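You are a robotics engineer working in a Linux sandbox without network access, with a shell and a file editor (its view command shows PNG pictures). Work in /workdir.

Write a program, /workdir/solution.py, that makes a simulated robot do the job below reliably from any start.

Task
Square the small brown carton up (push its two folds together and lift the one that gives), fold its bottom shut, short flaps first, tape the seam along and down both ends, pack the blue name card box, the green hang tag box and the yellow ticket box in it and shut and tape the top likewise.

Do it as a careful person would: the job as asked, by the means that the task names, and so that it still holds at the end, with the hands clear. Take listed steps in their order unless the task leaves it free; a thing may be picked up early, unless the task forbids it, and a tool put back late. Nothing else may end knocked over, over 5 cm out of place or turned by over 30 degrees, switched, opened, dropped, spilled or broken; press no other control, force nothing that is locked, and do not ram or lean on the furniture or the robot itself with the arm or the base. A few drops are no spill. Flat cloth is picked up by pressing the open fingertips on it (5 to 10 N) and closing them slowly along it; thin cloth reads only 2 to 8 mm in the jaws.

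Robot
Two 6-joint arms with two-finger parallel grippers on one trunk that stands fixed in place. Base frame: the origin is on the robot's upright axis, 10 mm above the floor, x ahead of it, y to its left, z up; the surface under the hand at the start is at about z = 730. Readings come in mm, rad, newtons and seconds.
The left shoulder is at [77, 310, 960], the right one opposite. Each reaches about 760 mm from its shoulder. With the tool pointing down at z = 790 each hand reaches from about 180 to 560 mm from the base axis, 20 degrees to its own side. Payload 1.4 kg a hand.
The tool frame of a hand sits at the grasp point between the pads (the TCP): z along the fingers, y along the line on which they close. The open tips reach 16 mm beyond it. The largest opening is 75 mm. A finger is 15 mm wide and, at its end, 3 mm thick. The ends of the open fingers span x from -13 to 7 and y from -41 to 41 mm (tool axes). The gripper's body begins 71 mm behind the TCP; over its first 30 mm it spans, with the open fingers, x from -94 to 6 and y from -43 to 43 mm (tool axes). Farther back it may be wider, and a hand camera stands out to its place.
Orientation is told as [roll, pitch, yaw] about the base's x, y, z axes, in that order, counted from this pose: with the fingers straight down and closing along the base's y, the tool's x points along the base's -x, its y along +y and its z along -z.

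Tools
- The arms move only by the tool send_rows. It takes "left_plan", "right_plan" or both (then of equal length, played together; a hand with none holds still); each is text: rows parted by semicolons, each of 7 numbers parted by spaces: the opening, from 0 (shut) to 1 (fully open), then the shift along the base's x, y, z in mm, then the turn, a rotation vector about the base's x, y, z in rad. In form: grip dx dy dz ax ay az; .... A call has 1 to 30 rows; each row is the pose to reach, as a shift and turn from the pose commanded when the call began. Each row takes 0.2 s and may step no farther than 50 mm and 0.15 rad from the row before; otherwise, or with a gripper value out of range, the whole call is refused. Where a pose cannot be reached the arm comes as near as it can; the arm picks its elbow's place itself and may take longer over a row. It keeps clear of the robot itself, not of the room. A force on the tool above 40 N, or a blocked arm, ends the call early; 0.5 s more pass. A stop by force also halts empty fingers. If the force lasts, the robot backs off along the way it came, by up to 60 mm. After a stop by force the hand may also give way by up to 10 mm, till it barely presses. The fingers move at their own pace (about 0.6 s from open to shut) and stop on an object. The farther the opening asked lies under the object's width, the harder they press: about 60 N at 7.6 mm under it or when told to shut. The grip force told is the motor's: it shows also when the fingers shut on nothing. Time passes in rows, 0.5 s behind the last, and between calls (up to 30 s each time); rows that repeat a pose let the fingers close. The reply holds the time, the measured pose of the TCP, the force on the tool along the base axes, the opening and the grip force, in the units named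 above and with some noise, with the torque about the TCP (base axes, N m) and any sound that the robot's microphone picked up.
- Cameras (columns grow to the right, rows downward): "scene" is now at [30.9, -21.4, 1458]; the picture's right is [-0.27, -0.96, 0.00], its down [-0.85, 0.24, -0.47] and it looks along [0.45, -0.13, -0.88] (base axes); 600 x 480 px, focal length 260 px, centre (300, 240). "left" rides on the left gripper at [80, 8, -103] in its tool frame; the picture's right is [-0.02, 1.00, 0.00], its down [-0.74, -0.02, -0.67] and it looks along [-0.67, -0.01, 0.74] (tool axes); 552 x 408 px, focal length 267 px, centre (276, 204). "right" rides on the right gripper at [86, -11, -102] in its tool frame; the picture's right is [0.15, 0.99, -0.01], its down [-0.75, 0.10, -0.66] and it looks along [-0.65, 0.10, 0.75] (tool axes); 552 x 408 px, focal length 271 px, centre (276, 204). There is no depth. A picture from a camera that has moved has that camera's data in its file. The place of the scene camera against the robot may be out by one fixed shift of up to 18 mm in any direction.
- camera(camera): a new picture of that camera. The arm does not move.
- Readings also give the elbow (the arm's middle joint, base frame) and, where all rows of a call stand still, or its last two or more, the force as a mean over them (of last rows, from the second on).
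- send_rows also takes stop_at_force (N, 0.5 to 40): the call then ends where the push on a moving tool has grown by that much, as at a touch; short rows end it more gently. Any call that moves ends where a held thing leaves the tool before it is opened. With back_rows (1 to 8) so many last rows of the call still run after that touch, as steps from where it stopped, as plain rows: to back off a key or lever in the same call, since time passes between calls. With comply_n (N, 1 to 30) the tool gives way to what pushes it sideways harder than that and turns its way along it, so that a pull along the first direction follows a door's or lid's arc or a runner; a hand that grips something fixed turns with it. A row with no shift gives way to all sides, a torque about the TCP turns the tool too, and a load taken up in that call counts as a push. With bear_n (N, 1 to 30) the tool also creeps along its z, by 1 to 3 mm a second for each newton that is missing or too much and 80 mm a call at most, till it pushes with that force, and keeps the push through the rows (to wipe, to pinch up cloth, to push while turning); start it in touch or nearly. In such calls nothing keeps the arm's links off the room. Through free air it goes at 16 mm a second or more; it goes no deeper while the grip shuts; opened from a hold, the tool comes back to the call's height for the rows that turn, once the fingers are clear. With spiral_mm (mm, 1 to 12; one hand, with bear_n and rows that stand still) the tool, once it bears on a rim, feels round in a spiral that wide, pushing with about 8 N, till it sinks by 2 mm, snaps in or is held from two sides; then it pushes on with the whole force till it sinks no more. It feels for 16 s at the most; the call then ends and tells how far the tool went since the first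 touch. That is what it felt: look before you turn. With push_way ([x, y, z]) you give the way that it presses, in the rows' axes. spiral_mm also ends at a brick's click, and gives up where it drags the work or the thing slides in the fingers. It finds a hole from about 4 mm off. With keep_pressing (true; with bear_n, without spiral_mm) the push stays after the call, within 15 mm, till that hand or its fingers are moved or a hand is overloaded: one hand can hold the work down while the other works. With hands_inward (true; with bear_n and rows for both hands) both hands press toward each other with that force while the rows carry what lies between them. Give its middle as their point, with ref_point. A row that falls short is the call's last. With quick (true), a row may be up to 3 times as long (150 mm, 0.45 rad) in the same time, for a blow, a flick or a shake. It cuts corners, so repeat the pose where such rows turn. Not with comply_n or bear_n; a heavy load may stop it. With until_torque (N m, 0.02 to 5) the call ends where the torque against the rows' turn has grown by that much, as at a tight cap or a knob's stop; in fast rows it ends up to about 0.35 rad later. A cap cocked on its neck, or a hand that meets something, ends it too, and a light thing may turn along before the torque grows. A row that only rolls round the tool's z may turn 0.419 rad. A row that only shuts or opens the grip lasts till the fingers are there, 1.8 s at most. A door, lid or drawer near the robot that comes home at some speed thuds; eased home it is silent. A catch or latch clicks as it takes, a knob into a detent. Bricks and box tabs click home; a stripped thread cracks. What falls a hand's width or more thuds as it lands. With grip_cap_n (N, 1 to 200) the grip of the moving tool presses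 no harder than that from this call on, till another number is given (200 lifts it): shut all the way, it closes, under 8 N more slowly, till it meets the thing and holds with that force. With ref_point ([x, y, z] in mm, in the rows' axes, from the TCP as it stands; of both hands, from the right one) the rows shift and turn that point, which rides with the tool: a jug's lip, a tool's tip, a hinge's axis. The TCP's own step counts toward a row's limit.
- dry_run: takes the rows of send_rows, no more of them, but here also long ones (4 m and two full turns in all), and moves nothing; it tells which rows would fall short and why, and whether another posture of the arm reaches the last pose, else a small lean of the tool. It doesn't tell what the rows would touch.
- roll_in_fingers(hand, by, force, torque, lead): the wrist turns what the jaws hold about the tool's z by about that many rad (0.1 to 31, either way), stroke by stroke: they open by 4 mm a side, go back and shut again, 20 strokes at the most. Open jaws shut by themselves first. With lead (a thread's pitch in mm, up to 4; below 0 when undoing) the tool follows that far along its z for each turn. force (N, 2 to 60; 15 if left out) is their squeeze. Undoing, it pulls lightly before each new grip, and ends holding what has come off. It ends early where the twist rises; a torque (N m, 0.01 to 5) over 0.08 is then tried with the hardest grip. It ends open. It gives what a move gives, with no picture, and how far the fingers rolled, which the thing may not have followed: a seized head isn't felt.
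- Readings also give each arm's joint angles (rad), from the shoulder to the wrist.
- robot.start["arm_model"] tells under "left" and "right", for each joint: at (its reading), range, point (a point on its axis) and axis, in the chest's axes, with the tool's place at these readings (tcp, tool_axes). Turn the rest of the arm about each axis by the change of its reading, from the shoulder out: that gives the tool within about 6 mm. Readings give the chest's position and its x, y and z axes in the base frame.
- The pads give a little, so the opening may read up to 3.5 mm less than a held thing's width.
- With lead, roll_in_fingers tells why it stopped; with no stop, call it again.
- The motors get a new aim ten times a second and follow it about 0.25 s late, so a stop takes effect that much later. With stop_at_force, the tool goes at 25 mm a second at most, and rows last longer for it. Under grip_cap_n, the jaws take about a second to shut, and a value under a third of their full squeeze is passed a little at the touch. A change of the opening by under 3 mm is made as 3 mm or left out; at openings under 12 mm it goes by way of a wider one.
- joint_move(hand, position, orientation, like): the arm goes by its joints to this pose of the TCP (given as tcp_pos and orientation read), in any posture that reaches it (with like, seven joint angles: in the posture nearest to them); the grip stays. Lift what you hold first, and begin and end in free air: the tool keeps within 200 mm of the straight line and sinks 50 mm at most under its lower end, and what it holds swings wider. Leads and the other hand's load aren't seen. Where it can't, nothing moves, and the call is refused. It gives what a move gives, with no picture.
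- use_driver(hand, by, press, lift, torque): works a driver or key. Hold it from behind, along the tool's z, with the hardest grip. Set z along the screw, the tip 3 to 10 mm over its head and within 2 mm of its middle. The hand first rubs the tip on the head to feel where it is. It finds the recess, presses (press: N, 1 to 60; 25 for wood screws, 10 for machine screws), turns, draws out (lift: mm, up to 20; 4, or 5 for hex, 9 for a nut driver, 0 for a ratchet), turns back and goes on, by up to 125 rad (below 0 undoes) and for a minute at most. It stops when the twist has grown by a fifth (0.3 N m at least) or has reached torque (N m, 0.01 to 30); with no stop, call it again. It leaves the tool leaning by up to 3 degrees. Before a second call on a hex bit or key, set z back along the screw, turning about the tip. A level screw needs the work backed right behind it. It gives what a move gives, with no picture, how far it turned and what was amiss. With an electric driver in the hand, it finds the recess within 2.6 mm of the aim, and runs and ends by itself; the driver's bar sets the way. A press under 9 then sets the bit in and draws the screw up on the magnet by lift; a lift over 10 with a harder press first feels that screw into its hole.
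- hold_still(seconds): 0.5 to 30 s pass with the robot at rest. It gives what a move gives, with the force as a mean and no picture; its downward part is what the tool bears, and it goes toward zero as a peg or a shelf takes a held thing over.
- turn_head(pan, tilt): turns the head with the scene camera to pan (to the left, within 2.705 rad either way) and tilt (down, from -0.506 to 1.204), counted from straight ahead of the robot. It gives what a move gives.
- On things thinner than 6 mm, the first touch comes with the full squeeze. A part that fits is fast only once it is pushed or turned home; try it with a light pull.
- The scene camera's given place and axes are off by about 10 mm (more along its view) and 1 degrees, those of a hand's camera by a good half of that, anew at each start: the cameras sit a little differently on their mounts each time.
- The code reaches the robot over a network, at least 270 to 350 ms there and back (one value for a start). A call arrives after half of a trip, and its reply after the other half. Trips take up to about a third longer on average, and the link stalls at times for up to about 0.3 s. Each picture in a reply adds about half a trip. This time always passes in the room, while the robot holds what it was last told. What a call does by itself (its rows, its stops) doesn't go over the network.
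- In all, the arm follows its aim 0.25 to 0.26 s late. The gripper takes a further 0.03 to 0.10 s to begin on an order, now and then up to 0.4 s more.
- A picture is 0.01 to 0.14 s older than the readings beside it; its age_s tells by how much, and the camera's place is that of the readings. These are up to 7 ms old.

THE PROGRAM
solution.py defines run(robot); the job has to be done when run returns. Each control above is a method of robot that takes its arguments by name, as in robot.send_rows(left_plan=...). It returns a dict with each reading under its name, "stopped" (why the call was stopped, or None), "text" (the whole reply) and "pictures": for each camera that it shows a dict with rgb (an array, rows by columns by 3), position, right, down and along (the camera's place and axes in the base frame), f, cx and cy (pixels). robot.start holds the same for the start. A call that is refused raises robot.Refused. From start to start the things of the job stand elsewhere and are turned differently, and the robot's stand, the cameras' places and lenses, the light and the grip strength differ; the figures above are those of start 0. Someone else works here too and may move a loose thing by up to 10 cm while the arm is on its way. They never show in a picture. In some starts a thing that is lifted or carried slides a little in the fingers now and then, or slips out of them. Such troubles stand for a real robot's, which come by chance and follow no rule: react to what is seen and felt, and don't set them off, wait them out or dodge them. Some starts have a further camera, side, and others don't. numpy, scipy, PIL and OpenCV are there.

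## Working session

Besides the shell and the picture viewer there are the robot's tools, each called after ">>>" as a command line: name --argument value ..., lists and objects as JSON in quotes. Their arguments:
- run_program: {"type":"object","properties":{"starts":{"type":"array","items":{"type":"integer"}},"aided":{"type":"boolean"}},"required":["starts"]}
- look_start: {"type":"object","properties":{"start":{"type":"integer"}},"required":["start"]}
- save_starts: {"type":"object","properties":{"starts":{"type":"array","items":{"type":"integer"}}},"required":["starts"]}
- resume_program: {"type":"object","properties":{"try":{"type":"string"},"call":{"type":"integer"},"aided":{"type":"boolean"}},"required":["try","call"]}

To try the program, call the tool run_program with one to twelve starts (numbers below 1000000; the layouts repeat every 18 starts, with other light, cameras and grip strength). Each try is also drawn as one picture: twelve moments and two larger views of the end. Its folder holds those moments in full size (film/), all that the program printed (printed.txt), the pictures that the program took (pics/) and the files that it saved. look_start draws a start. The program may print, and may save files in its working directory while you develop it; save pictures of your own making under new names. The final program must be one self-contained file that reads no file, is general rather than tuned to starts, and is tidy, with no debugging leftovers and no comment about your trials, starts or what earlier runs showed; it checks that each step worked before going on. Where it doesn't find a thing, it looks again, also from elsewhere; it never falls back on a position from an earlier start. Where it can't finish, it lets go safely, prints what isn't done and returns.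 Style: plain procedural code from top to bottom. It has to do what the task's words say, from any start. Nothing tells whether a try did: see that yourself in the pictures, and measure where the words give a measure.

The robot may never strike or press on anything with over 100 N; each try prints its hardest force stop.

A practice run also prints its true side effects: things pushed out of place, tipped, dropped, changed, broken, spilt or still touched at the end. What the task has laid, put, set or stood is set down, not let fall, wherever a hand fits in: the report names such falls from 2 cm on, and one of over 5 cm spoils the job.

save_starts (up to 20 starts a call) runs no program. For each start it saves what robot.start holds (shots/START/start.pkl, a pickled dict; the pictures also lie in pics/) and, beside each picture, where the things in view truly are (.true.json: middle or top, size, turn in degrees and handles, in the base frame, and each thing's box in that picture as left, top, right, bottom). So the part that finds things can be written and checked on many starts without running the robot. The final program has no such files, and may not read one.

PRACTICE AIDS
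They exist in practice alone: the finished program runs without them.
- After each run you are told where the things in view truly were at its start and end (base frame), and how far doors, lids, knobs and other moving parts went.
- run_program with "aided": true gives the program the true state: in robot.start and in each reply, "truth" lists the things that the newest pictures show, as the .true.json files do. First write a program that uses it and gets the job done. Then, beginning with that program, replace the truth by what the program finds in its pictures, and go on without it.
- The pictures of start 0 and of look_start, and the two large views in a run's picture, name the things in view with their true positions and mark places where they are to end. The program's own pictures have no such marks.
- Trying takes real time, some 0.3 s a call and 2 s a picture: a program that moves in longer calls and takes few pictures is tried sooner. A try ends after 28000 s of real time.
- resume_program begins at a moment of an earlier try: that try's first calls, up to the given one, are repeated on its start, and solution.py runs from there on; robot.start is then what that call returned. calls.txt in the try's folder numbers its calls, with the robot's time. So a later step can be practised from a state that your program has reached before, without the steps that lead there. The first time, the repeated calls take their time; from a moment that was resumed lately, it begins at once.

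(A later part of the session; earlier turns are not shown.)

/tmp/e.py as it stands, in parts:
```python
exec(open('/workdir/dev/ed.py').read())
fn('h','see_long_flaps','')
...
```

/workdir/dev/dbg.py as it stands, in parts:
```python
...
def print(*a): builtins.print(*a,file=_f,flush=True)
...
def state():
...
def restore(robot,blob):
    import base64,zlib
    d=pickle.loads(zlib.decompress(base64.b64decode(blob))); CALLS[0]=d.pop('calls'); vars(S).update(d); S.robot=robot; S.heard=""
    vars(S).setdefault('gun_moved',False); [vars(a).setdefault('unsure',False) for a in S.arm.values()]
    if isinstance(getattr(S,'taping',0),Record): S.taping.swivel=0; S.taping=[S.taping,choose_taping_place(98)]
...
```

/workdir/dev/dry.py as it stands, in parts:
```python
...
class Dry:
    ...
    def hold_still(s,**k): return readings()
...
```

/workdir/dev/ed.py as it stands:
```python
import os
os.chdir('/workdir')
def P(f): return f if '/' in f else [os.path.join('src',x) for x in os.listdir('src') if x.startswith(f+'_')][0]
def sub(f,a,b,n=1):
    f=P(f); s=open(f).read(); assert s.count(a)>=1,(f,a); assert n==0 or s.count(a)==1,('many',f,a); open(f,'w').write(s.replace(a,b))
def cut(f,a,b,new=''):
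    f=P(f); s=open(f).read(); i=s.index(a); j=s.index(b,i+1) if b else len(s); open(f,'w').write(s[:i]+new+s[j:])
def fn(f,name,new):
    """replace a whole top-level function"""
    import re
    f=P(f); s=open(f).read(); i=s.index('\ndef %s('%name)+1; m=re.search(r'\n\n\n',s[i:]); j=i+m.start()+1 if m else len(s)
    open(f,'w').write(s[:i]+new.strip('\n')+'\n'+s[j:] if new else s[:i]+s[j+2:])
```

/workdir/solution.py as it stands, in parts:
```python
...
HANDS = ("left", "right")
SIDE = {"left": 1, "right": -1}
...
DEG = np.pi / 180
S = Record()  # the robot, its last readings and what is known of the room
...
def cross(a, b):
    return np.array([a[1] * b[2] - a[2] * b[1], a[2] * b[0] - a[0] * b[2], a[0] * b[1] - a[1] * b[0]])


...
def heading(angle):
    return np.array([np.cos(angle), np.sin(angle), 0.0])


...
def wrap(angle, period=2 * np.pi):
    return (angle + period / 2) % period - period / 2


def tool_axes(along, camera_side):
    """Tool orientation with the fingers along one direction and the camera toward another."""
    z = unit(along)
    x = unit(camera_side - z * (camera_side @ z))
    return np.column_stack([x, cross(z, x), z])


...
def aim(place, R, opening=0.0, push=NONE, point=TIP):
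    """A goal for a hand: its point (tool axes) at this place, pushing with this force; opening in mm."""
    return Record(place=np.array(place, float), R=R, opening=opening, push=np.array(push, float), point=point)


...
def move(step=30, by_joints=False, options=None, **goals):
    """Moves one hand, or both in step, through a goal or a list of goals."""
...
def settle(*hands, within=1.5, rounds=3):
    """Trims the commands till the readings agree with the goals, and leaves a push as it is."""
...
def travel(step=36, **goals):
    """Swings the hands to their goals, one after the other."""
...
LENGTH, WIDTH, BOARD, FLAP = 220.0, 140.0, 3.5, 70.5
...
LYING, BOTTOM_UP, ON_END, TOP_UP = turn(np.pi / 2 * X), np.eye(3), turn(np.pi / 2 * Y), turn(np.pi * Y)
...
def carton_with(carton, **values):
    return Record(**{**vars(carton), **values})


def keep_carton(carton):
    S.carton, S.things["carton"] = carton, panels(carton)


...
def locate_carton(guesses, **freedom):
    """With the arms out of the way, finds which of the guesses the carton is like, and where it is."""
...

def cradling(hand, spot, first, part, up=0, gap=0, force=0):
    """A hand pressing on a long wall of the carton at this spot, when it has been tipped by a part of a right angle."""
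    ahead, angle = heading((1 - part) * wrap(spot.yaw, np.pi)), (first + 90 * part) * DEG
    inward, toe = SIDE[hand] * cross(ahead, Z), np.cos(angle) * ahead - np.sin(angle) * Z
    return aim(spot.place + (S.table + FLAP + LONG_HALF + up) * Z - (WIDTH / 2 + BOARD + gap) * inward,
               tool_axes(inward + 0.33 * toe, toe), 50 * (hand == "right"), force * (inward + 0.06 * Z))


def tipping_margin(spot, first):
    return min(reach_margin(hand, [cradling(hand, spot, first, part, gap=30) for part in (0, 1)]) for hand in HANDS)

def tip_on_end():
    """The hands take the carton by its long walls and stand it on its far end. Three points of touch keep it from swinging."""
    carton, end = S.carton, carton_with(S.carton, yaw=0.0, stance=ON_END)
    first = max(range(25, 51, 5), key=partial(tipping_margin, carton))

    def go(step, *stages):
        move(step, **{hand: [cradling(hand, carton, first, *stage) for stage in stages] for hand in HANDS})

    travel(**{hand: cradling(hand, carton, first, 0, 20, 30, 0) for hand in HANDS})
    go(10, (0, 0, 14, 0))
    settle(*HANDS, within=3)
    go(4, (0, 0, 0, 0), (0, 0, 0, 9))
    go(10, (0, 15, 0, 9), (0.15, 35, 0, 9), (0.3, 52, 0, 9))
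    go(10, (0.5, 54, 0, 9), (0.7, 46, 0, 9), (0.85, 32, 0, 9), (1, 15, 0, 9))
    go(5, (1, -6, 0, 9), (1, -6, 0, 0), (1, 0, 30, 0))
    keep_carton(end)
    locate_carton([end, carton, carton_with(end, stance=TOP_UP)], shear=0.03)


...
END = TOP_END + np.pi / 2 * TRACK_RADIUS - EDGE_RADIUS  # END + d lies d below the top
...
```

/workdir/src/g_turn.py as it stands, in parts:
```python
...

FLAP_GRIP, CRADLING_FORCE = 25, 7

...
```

```bash
cd /workdir; cat src/k_places.py src/m_run.py
```

```text
# ---------------------------------------------------------------- choosing where to work

USUAL_TAPING = np.array([435, 45, -4 * DEG, 0])


def choose_taping_place(height):
    """Where the carton stands end on, so that the gun gets round it and the left hand onto its flaps."""
    S.held = gun_in_hand(TAPING_GRIP)
    trunk, leaflet = obstacles(*S.things), S.things["leaflet"]

    def score(values):
        place, yaw, swivel = np.r_[values[:2], 0], values[2], values[3]
        S.seam = Record(top=place + (S.table + height) * Z, way=-heading(yaw))
        track = [on_track(t, gap=8) for t in (-END - 52, -END - 30, -END, END + 30)] + [on_track(END + 57, steeper=6)]
        gun = [np.c_[g.place + (GUN_BALLS[:, :3] - ROLLER) @ (g.R @ S.held.axes).T, GUN_BALLS[:, 3]] for g in track]
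        right_arm = [shape_at("right", goal) for goal in track]
        holding = strained("left", fork(S.seam.top, yaw, swivel, 38, HOLDING_FORCE))
        left_arm = shape_at("left", holding)
        reaching = np.vstack(gun + [shape[:-8] for shape in right_arm])
        folding = [reach_margin(hand, [pressing(S.seam.top + 70 * Z - 80 * inward, inward)])
                   for hand in HANDS for inward in [heading(yaw - SIDE[hand] * np.pi / 2)]]
        tipping = max(tipping_margin(Record(place=place, yaw=yaw), first) for first in (30, 45)) if height > 100 else 1
        room = np.array([min(folding) / DEG + 3, tipping / DEG + 9,
                         reach_margin("right", track) / DEG, reach_margin("left", [holding]) / DEG,
                         gap_to(reaching, trunk), gap_to(left_arm[:-8], trunk), gap_to(reaching, leaflet) / 2,
                         gap_between(left_arm, np.vstack(right_arm[:3])) - 22, 30 - swivel / DEG / 2,
                         inland(rim(floor_area(place, yaw, -114, 114, -20, 20))).min() / 2 + 6])
        return -np.linalg.norm(np.minimum(room - 15, 0)) - np.linalg.norm((values - USUAL_TAPING) * [0.03, 0.03, 8, 6])

    x, y, yaw, swivel = best_by_trial(score, [390, -120, -0.55, 0], [490, 110, 0.1, 0.6])
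    return Record(place=np.array([x, y, 0]), yaw=yaw, swivel=swivel)

# ---------------------------------------------------------------- the job

def stand_up():
    bring_carton(S.folding, BOTTOM_UP)


def turn_over():
    bring_carton(S.folding, TOP_UP)
    inspect_carton("left")


STEPS = [("finding the things", survey),
         ("making room", make_room),
         ("laying the flat carton ready", slide_flat_carton),
         ("squaring the carton up", square_up),
         ("standing it bottom up", stand_up),
         ("folding the short bottom flaps", fold_short_flaps),
         ("folding the long bottom flaps", crease_long_flaps),
         ("taping the bottom", shut_and_tape),
         ("turning the carton over", turn_over),
         *((f"packing the {name}", partial(pack, name)) for name in BOX_COLOURS),
         ("folding the short top flaps", fold_short_flaps),
         ("folding the long top flaps", crease_long_flaps),
         ("taping the top", shut_and_tape),
         ("putting the tape gun back", put_gun_back)]
```

```bash
cd /workdir && cat src/b_room.py src/d_survey.py
```

```text
# ---------------------------------------------------------------- keeping clear

# Balls (x, y, z, radius) that cover one finger, less half the opening in y, and the gripper's body.
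FINGER = np.array([[0, 1, 12, 4], [-4, 3, -5, 10], [-14, 6, -30, 18], [-12, 12, -56, 20], [-45, 8, -52, 20],
                   [-78, 6, -60, 16]], float)
GRIPPER = np.array([[-16, 22, -84, 23], [-16, -22, -84, 23], [-72, 22, -84, 23], [-72, -22, -84, 23],
                    [-44, 0, -115, 32], [-44, 0, -150, 32], [-44, 0, -185, 33]], float)


def balls(hand, q, opening):
    """The arm as balls, from the two fingertips back to the shoulder."""
    p, R, at, axes = chain(hand, q)
    one = FINGER + [0, opening / 2, 0, 0]
    lens = S.camera[hand].place
    stalk = [np.r_[lens + part * ([-15, 0, -130] - lens), r] for part, r in ((0, 18), (0.3, 10), (0.55, 10), (0.8, 10))]
    tool = np.vstack([np.stack([one, one * [1, -1, 1, 1]], 1).reshape(-1, 4), GRIPPER, stalk])
    forearm = at[2] + 60 * turn(-(np.pi / 2 - FOREARM_BEND) * axes[1]) @ unit(at[3] - at[2])
    arm = [np.r_[at[4] + 55 * axes[4], 38], np.r_[(at[3] + at[4]) / 2 + 30 * axes[4], 35], np.r_[at[2], 55],
           np.r_[forearm, 52], np.r_[at[3], 44]]
    arm += [np.r_[place, 38] for place in np.linspace(forearm, at[3], 7)[1:-1]]
    arm += [np.r_[place, 42] for place in np.linspace(at[1], at[2], 6)]
    arm += [np.r_[at[0], 58], np.r_[at[0] - 60 * Z, 55]]
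    return np.vstack([np.c_[p + tool[:, :3] @ R.T, tool[:, 3]], arm]) + np.r_[S.arm[hand].shift, 0]


def block(middle, R, size):
    return Record(middle=np.asarray(middle, float), R=R, half=np.asarray(size, float) / 2)


def distances(points, solid):
    d = np.abs((points - solid.middle) @ solid.R) - solid.half
    return np.linalg.norm(np.maximum(d, 0), axis=-1) + np.minimum(d.max(-1), 0)


def gap_to(shape, solids):
    return min([(distances(shape[:, :3], solid) - shape[:, 3]).min() for solid in solids], default=1000)


def gap_between(a, b):
    return (np.linalg.norm(a[:, None, :3] - b[:, :3], axis=2) - a[:, None, 3] - b[:, 3]).min()


def other(hand):
    return HANDS[hand == "left"]


def shape_at(hand, goal):
    return balls(hand, posture(hand, goal), goal.opening)


def laden(hand, q, opening):
    """What the hand carries and the arm, as balls."""
    (p, R), carried = chain(hand, q)[:2], S.arm[hand].carried
    return np.vstack([np.c_[p + S.arm[hand].shift + carried[:, :3] @ R.T, carried[:, 3]], balls(hand, q, opening)])


def laden_at(hand, goal=None):
    goal = goal or S.arm[hand].goal
    return laden(hand, posture(hand, goal), goal.opening)


def clearance(hand, q, opening, solids, other_arm):
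    shape = laden(hand, q, opening)
    return min((shape[:, 2] - shape[:, 3]).min() - S.table, gap_to(shape[:-8], solids), gap_between(shape, other_arm),
               gap_between(shape[:-16], shape[-8:]))


def obstacles(*but):
    trunk = [block([0, 0, 856], np.eye(3), [372, 1030, 44]), block([0, 0, 1180], np.eye(3), [60, 60, 660])]
    return trunk + [solid for name, solids in S.things.items() if name not in but for solid in solids]


def goal_at(hand, q, opening):
    p, R = chain(hand, q)[:2]
    return aim(p + S.arm[hand].shift + R @ TIP, R, opening)


def strained(hand, goal):
    """The pose that is commanded for a goal's push."""
    q = posture(hand, goal)
    return goal_at(hand, q + torques(chain(hand, q), goal.push, goal.place) / STIFFNESS, goal.opening)


def route(hand, goal, wanted=25):
    """Postures by way of which the arm swings to the goal clear of everything known."""
    a, b = posture(hand, S.arm[hand].goal), posture(hand, goal)
    solids, other_arm = obstacles(), laden_at(other(hand))
    at_ends = [clearance(hand, q, goal.opening, solids, other_arm) for q in (a, b)]

    def lack(stops, worst):
        found = 0
        for q0, q1 in zip(stops, stops[1:]):
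            for q in np.linspace(q0, q1, 2 + int(np.abs((q1 - q0) * [12, 12, 10, 7, 6, 5]).max()))[1:]:
                need = min(wanted, *(gap - 3 + 40 * np.abs(q - end).max() for gap, end in zip(at_ends, (a, b))))
                found = max(found, need - clearance(hand, q, goal.opening, solids, other_arm))
                if found >= worst:
                    return found
        return found

    best, least = [], lack([a, b], 1000)
    chance = np.random.default_rng(0)
    for attempt in range(150):
        if least <= 0:
            break
        raised = np.array([0, -0.25, -0.1, 0, 0, 0]) * chance.uniform(0.3, 1.8)
        vias = [np.clip(a + part * (b - a) + raised + chance.normal(0, 0.05 + attempt / 300, 6), LOW + 0.15, HIGH - 0.15)
                for part in ([0.5] if attempt % 2 == 0 else [0.15, 0.85])]
        found = lack([a, *vias, b], least)
        if found < least:
            best, least = vias, found
    if least > wanted:
        raise Failed(f"the {hand} arm finds no free way")
    return [goal_at(hand, q, goal.opening) for q in best] + [goal]


def shy_away(hand):
    """Moves the arm a little, to where it has more room."""
    goal, solids, other_arm = S.arm[hand].goal, obstacles(), laden_at(other(hand))
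    q = posture(hand, goal)
    freer = best_by_trial(lambda trial: clearance(hand, trial, goal.opening, solids, other_arm + [0, 0, 0, 25]),
                          np.maximum(q - 0.12, LOW + 0.05), np.minimum(q + 0.12, HIGH - 0.05), 40)
    move(15, by_joints=True, **{hand: goal_at(hand, freer, goal.opening)})


def travel(step=36, **goals):
    """Swings the hands to their goals, one after the other."""
    for hand, goal in goals.items():
        if reach_margin(hand, [goal]) < -4 * DEG:
            raise Failed(f"the {hand} arm does not reach where it has to")
        for attempt in range(4):
            if not move(step, by_joints=True, **{hand: route(hand, goal, 25 + 8 * attempt)}):
                shy_away(hand)
            elif S.arm[hand].unsure and attempt < 3 or miss(hand) > 25:
                relax(hand)
            else:
                break
        else:
            raise Failed(f"the {hand} arm is held up on its way")


def parked(hand):
    return goal_at(hand, np.array([0.75 * SIDE[hand], -0.2, 1.75, 1.2, 0, 0]), S.arm[hand].goal.opening)


def park(*hands):
    travel(**{hand: parked(hand) for hand in hands if np.linalg.norm(where(hand) - parked(hand).place) > 25})


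# ---------------------------------------------------------------- cameras

def picture_axes(picture):
    u, _, v = np.linalg.svd(np.column_stack([picture["right"], picture["down"], picture["along"]]))
    return u @ v


def learn_cameras():
    """Where each hand camera is said to sit on its tool. Each camera has an error, found by calibration."""
    S.camera = {"scene": Record(error=np.zeros(6))}
    for hand in HANDS:
        picture, (p, R) = S.now["pictures"][hand], read_pose(hand)
        S.camera[hand] = Record(place=R.T @ (picture["position"] - p), axes=R.T @ picture_axes(picture),
                                error=np.zeros(6))


def look(name):
    picture = S.robot.camera(camera=name)["pictures"][name]
    view = Record(name=name, rgb=np.asarray(picture["rgb"], np.float32), f=picture["f"],
                  centre=np.array([picture["cx"], picture["cy"]]) - 0.5,
                  told=(np.array(picture["position"], float), picture_axes(picture)),
                  joints=read_joints(name) if name in HANDS else None,
                  arms=[balls(h, read_joints(h) + S.arm[h].offset, S.now[h + "_width"]) for h in HANDS])
    return located(view)


def located(view):
    """Gives the view its camera's place and axes by the present calibration."""
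    camera = S.camera[view.name]
    if view.name in HANDS:
        p, R = true_pose(view.name, view.joints)
        place, axes = p + R @ camera.place, R @ camera.axes
    else:
        place, axes = view.told
    view.place, view.axes = place + axes @ camera.error[:3], axes @ turn(camera.error[3:])
    return view


def project(view, points):
    d = (points - view.place) @ view.axes
    return view.centre + view.f * d[..., :2] / np.maximum(d[..., 2:], 1)


def sample(image, pixels):
    """Values of an image at a 2-D array of pixel positions."""
    return cv2.remap(image, np.ascontiguousarray(pixels, np.float32), None, cv2.INTER_LINEAR,
                     borderMode=cv2.BORDER_REPLICATE)


def viewpoints(hand, target, count, distances_=(270, 340), least_slope=42 * DEG):
    """Goals, as unlike each other as may be, from which the hand's camera looks down on the target."""
    sight = unit([-0.38, 0, 0.92])
    azimuth = bearing(target - [60, 300 * SIDE[hand], 0])
    solids, other_arm = obstacles(), laden_at(other(hand))
    found = []
    for pitch in np.arange(25, 120, 15) * DEG:
        for lean in np.arange(-60, 61, 20) * DEG:
            for roll in np.arange(-100, 101, 25) * DEG:
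                R = chain(hand, [azimuth, 0, np.pi / 2, pitch, lean, roll])[1]
                for distance in distances_ if (R @ sight)[2] < -np.sin(least_slope) else ():
                    q = posture(hand, aim(target - distance * R @ sight, R, point=S.camera[hand].place))
                    if joint_margin(q) > 0.12 and clearance(hand, q, OPEN, solids, other_arm) > 45:
                        found.append(q)
    if not found:
        return []
    found = np.array(found)
    chosen = [found[np.argmin(np.linalg.norm(found - found.mean(0), axis=1))]]
    while len(chosen) < min(count, len(found)):
        apart = np.linalg.norm((found[:, None] - chosen) * [1, 1, 1, 1, 1.3, 0.6], axis=2).min(1)
        chosen.append(found[apart.argmax()])
    return [goal_at(hand, q, OPEN) for q in sorted(chosen, key=lambda q: q[5] + 0.5 * q[4])]


def ease(hand, goals, solids):
    """How freely the arm passes through these goals: the less of its joints' margin (degrees) and its room (mm)."""
    worst = reach_margin(hand, goals) / DEG
    for goal in goals if worst > 0 else ():
        shape = shape_at(hand, goal)
        worst = min(worst, gap_to(shape[:-8], solids), (shape[6:, 2] - shape[6:, 3]).min() - S.table)
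    return worst


def easiest(hand, plans, *touched):
    """The first plan, a list of goals, that the arm follows with ease; failing that, the least cramped one."""
    solids = obstacles(*touched)
    return max(plans, key=lambda goals: min(15, ease(hand, goals, solids)))


def best_by_trial(score, low, high, tries=150):
    """Values within the bounds that score well."""
    chance, found = np.random.default_rng(0), []
    for values in sorted(chance.uniform(low, high, (tries, len(low))), key=score)[-3:]:
        best = score(values)
        for size in np.linspace(0.12, 0.01, tries):
            trial = np.clip(values + chance.normal(0, size * np.subtract(high, low)), low, high)
            best, values = max((best, values), (score(trial), trial), key=lambda pair: pair[0])
        found.append(values)
    return max(found, key=score)

# ---------------------------------------------------------------- looking round

def turn_head(pan=-0.15):
    S.now = S.robot.turn_head(pan=pan, tilt=1.05)


def survey():
    """Finds the table and the flat carton, and calibrates arms and cameras on the carton."""
    learn_cameras()
    S.table, S.gun_moved = 740.0, False
    S.things = {"leaflet": [block([720, -200, 870], np.eye(3), [200, 900, 270])]}
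    park(*HANDS)
    turn_head()
    views = [look("scene")]
    find_table(views[0])
    carton = right_way_round(views, refit_carton(views, find_flat_carton(views[0]), radii=(8, 5, 3, 2))[0])
    keep_carton(carton)
    for hand in HANDS:
        for goal in viewpoints(hand, carton.place + S.table * Z, 7):
            travel(**{hand: goal})
            views.append(look(hand))
        park(hand)
    calibrate(views, carton)
    for hand in HANDS:
        S.arm[hand].goal = aim(where(hand), true_pose(hand)[1], OPEN)
    find_table(look("scene"))
    look_round("tape gun", *BOX_COLOURS)


def keep_gun(values):
    S.gun = values
    place, R = gun_lying(values)
    S.things["tape gun"] = [gun_parts(place, R)[0], block(place + R @ [25, 9, 0], R, [130, 106, 58]),
                       block(place + R @ [115, -32, 0], R, [80, 64, 58])]


def measure(view, name, rough):
    """Fits a box or the gun to the view, notes where it is, and tells whether it is there."""
    radii = (8, 5, 3, 2) if view.name in HANDS else (4, 3, 2)
    values, share = (refit_box if name in BOX_COLOURS else refit_gun)([view], rough, radii)
    if share > 0.3 and name in BOX_COLOURS:
        S.things[name] = [box_at(values)]
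    elif share > 0.3:
        keep_gun(values)
    return share > 0.3


def note(view, name):
    rough = spot_box(view, name) if name in BOX_COLOURS else spot_gun(view)
    return rough is not None and measure(view, name, rough)


def hand_for(name):
    return "left" if name in BOX_COLOURS else "right"


def note_from_near(name, target, count):
    hand = hand_for(name)
    ranges = (200, 260) if name in BOX_COLOURS else (250, 310)
    for goal in (viewpoints(hand, target, count, ranges, 52 * DEG) or viewpoints(hand, target, count))[::-SIDE[hand]]:
        travel(**{hand: goal})
        if note(look(hand), name):
            return True
    return False


def search(name):
    """Looks for a thing with the head turned to either side, then with a hand's camera."""
    for pan in (0.4, -0.7):
        turn_head(pan)
        view = look("scene")
        turn_head()
        if note(view, name):
            return
    if not any(note_from_near(name, np.array([x, y * SIDE[hand_for(name)], S.table]), 1)
               for x, y in ((330, 420), (560, 380), (560, 120), (330, 150))):
        raise Failed(f"the {name} is not found")


def look_round(*names):
    park(*HANDS)
    view = look("scene")
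    for name in [name for name in names if not note(view, name)]:
        search(name)


def look_over(name):
    """Measures a box or the gun from nearby, with a hand's camera."""
    if name not in S.things or not note_from_near(name, S.things[name][0].middle, 3):
        look_round(name)
        note_from_near(name, S.things[name][0].middle, 3)
    return S.things[name][0]


def still_there(name):
    """Tells whether the hand over a box or the gun sees it where it was."""
    known = S.things[name][0]
    rough = np.r_[known.middle[:2], bearing(known.R[:, 0])] if name in BOX_COLOURS else S.gun
    return measure(look(hand_for(name)), name, rough) and np.linalg.norm(S.things[name][0].middle - known.middle) < 8


def locate_carton(guesses, **freedom):
    """With the arms out of the way, finds which of the guesses the carton is like, and where it is."""
    park(*HANDS)
    view = look("scene")
    spread = leeway(**freedom)
    rough = [drawn_to_card(view, carton_with(guess, yaw=guess.yaw + change * DEG), spread)
             for guess in guesses for change in (0, -25, 25)]
    carton, share, _ = max(((*refit_carton([view], carton, spread), covered) for carton, covered in rough),
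                           key=lambda found: (2 + found[1]) * (found[2] - 2 * tape_mismatch(view, found[0])))
    if share < 0.3:
        raise Failed("the carton is not as it should be")
    keep_carton(carton)
    return carton


def inspect_carton(hand):
    """Measures the carton more closely, with a hand's camera."""
    views = []
    for goal in viewpoints(hand, S.carton.place + (S.table + 100) * Z, 3, (270, 320), 50 * DEG):
        travel(**{hand: goal})
        views.append(look(hand))
    keep_carton(refit_carton(views, S.carton, leeway(0.05, 0.03), (10, 6, 4, 3, 2))[0])
    return views
```

```bash
cd /workdir && cat > dev/b.sh <<'EOF'
#!/bin/bash
# usage: b.sh eN [state.pkl ...]  -> solution.py (experiment build); with several states the one nearest in time is taken
cd /workdir
cat src/[a-y]_*.py dev/dbg.py > solution.py
e=$1; shift
if [ -n "$1" ]; then python3 - "$@" >> solution.py <<'P'
import zlib,base64,pickle,sys
B=[open(f,'rb').read() for f in sys.argv[1:]]; print('BLOB=',[base64.b64encode(zlib.compress(b)) for b in B])
for f,b in zip(sys.argv[1:],B): sys.stderr.write('%s: resume at call %d\n'%(f,pickle.loads(b)['calls']))
P
fi
cat dev/$e.py >> solution.py
python3 -m py_compile solution.py && rm -rf __pycache__
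EOF
python3 - <<'EOF'
exec(open('/workdir/dev/ed.py').read())
sub('/workdir/dev/dbg.py',"d=pickle.loads(zlib.decompress(base64.b64decode(blob))); CALLS[0]=d.pop('calls');",
"D=[pickle.loads(zlib.decompress(base64.b64decode(b))) for b in blob]; t=robot.hold_still(seconds=0.5)['time_s'] if len(D)>1 else 0\n    d=min(D,key=lambda d: abs(t-2-d['now']['time_s'])); CALLS[0]+=d.pop('calls');")
fn('g','cradling','''def cradling(hand, spot, first, part, up=0, gap=0, force=0):
    """A fingertip on a long wall of the carton at this spot, when that has been tipped by a part of a right angle."""
    ahead, tipped = heading((1 - part) * wrap(spot.yaw, np.pi)), part * np.pi / 2
    wrist = (first + np.interp(part, [0.35, 1], [0, 55])) * DEG
    inward, toe = SIDE[hand] * cross(ahead, Z), np.cos(wrist) * ahead - np.sin(wrist) * Z
    height = (END + OFF_MIDDLE) * np.sin(tipped) + 110 * np.cos(tipped) + up
    return aim(spot.place - OFF_MIDDLE * (1 - part) * ahead + (S.table + height) * Z - (WIDTH / 2 + BOARD + gap) * inward,
               tool_axes(inward + 0.3 * toe, toe), push=force * (inward + 0.05 * Z))
''')
fn('g','tip_on_end','''def tip_on_end():
    """Two fingertips lift the near half of the carton by its long walls, so that it swings onto its far end."""
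    carton, end = S.carton, carton_with(S.carton, yaw=0.0, stance=ON_END)
    first = max(range(30, 71, 5), key=partial(tipping_margin, carton))

    def go(step, *stages):
        move(step, **{hand: [cradling(hand, carton, first, *stage) for stage in stages] for hand in HANDS})

    travel(**{hand: cradling(hand, carton, first, 0, 20, 30) for hand in HANDS})
    go(10, (0, 0, 14))
    settle(*HANDS, within=3)
    go(4, (0, 0, 0), (0, 0, 0, CRADLING_FORCE))
    go(8, *((part, np.interp(part, [0.2, 0.6], [0, 14]), 0, CRADLING_FORCE) for part in np.linspace(0.1, 1, 10)))
    go(5, (1, -6, 0, CRADLING_FORCE), (1, -6, 0), (1, 0, 30))
    keep_carton(end)
    locate_carton([end, carton, carton_with(end, stance=TOP_UP)], shear=0.03)
''')
sub('g','FLAP_GRIP, CRADLING_FORCE = 25, 7','FLAP_GRIP, CRADLING_FORCE, OFF_MIDDLE = 25, 7, 50')
EOF
grep -n "^END\|END =" src/*.py; cat dev/off.py | head -60; cat dev/s15.py
```

```text
src/a_motion.py:73:UPPER_ARM, FOREARM, FOREARM_BEND = 264.0, np.hypot(245, 60), np.arctan2(60, 245)
src/i_tape.py:120:TOP_END = LENGTH / 2 + BOARD - EDGE_RADIUS
src/i_tape.py:121:END = TOP_END + np.pi / 2 * TRACK_RADIUS - EDGE_RADIUS  # END + d lies d below the top
"""offline helper: loads src parts into one namespace"""
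import glob,pickle,json,sys
for f in sorted(glob.glob('/workdir/src/[a-y]_*.py')): exec(compile(open(f).read(),f,'exec'))
np.set_printoptions(precision=2,suppress=True,linewidth=200)
class Fake:
    def __init__(s,st): s.start=st
    def camera(s,camera): return s.start
def load_start(i):
    st=pickle.load(open(f'/workdir/shots/{i}/start.pkl','rb')); wake(Fake(st)); learn_cameras(); S.table=740; S.things={}
    T={}
    for f in glob.glob(f'/workdir/shots/{i}/pics/*.true.json'):
        for t in json.load(open(f))['things']: T[t['name']]=t
    return T
def tile(ims,cols,out='/workdir/dev/m1.png',scale=1):
    ims=[cv2.resize(np.clip(i,0,255).astype(np.uint8),None,fx=scale,fy=scale,interpolation=cv2.INTER_AREA if scale<1 else cv2.INTER_CUBIC) for i in ims]
    ims=[i if i.ndim==3 else np.dstack([i]*3) for i in ims]
    h=max(i.shape[0] for i in ims); w=max(i.shape[1] for i in ims); M=np.zeros((h*((len(ims)+cols-1)//cols),w*cols,3),np.uint8)
    for k,i in enumerate(ims): M[k//cols*h:k//cols*h+i.shape[0],k%cols*w:k%cols*w+i.shape[1]]=i
    cv2.imwrite(out,M[...,::-1])
def draw(im,v,solids,col=(255,0,0),k=1):
    for s in solids:
        cv2.polylines(im,[cv2.convexHull(np.round(((project(v,corners(s))+0.5)*k-0.5)*16).astype(np.int32))],True,col,1,cv2.LINE_AA,4)
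def load_views(d):
    load_start(0); V,T,S.camera=pickle.load(open(d+'/views.pkl','rb'))
    for _,v in V: v.rgb=v.rgb.astype(np.float32)
    return V,T
def load_state(f):
    load_start(0); d=pickle.load(open(f,'rb')); d.pop('calls'); vars(S).update(d)
    for a in S.arm.values(): a.carried=np.reshape(a.carried,(-1,4))
    if hasattr(S,'carton'): vars(S.carton).setdefault('taped',())
    if hasattr(getattr(S,'carton',0),'turns'): S.carton.stance=turn((1-S.carton.turns)*np.pi/2*X); del S.carton.turns
def load_pic(f,name='scene',joints=None):
    j=json.load(open(f[:-4]+'.json')); j['rgb']=cv2.imread(f)[...,::-1]; return j
def view_of(f,name='scene'):
    p=load_pic(f); S.robot=Fake({'pictures':{name:p}}); v=look(name); v.arms=[np.zeros((1,4))]; return v
def hand_view(f):
    name='left' if 'left' in f else 'right'; p=load_pic(f); c=S.camera[name]; R=picture_axes(p)@c.axes.T; t=np.array(p['position'])-R@c.place
    v=view_of(f,name); v.joints=joints_for(name,t,R); return located(v)
def rectified(v,o,a,b,ra,rb,k=3):
    A,B=np.meshgrid(np.arange(*ra,1/k),np.arange(*rb,1/k)); im=np.clip(sample(v.rgb,project(v,o+A[...,None]*a+B[...,None]*b)),0,255).astype(np.uint8).copy()
    for x in range(int(np.ceil(ra[0]/10))*10,ra[1],10):
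        u=int((x-ra[0])*k); cv2.line(im,(u,0),(u,8),(255,255,255))
        if x%20==0: cv2.putText(im,str(x),(u-10,20),0,0.35,(255,255,255))
    return im
exec(open('dev/off.py').read())
from multiprocessing import Pool
def true_leaflet(T):
    t=T['leaflet']; R=turn((t['yaw']+90)*DEG*Z); foot=np.r_[t['centre'][:2],S.table]-R[:,0]*t['size'][1]/2; slant=R@turn(LEAFLET_LEAN*Y)
    S.things["leaflet"] = [block(foot + slant @ [10, 0, 145], slant, [30, 440, 290]), block(foot + R @ [145, 0, 130], R, [100, 440, 260])]
def job(i):
    T=load_start(i)
    if 'leaflet' not in T: return [i]
    S.table=T['leaflet']['foot_top_z'][0]
    try: find_table(look('scene'))
    except Failed as e: pass
    true_leaflet(T); o=[i]
    _exp=np.exp
    for h in (165,98):
        s=choose_taping_place(h)
        o+=[s.place[:2].round(),round(s.yaw/DEG),round(s.swivel/DEG),ROOM[0]]
    L=S.things['leaflet'][0]
    return o+['edge',MAP[np.argmax(S.inland[:,315]>0),0,0],'leaf',(L.middle+L.R@[-10,210,-145])[:2].round()]
ROOM=[0]
_b=best_by_trial
def best_by_trial(score,lo,hi):
    v=_b(score,lo,hi); import sys
    def tr(f,e,a):
        if f.f_code.co_name=='score' and e=='return': ROOM[0]=np.minimum(f.f_locals['room'],99).astype(int)
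    sys.setprofile(tr); score(v); sys.setprofile(None); return v
import time; t=time.time()
with Pool() as P:
    for r in P.map(job,range(18)): print(*r)
print(time.time()-t)
```

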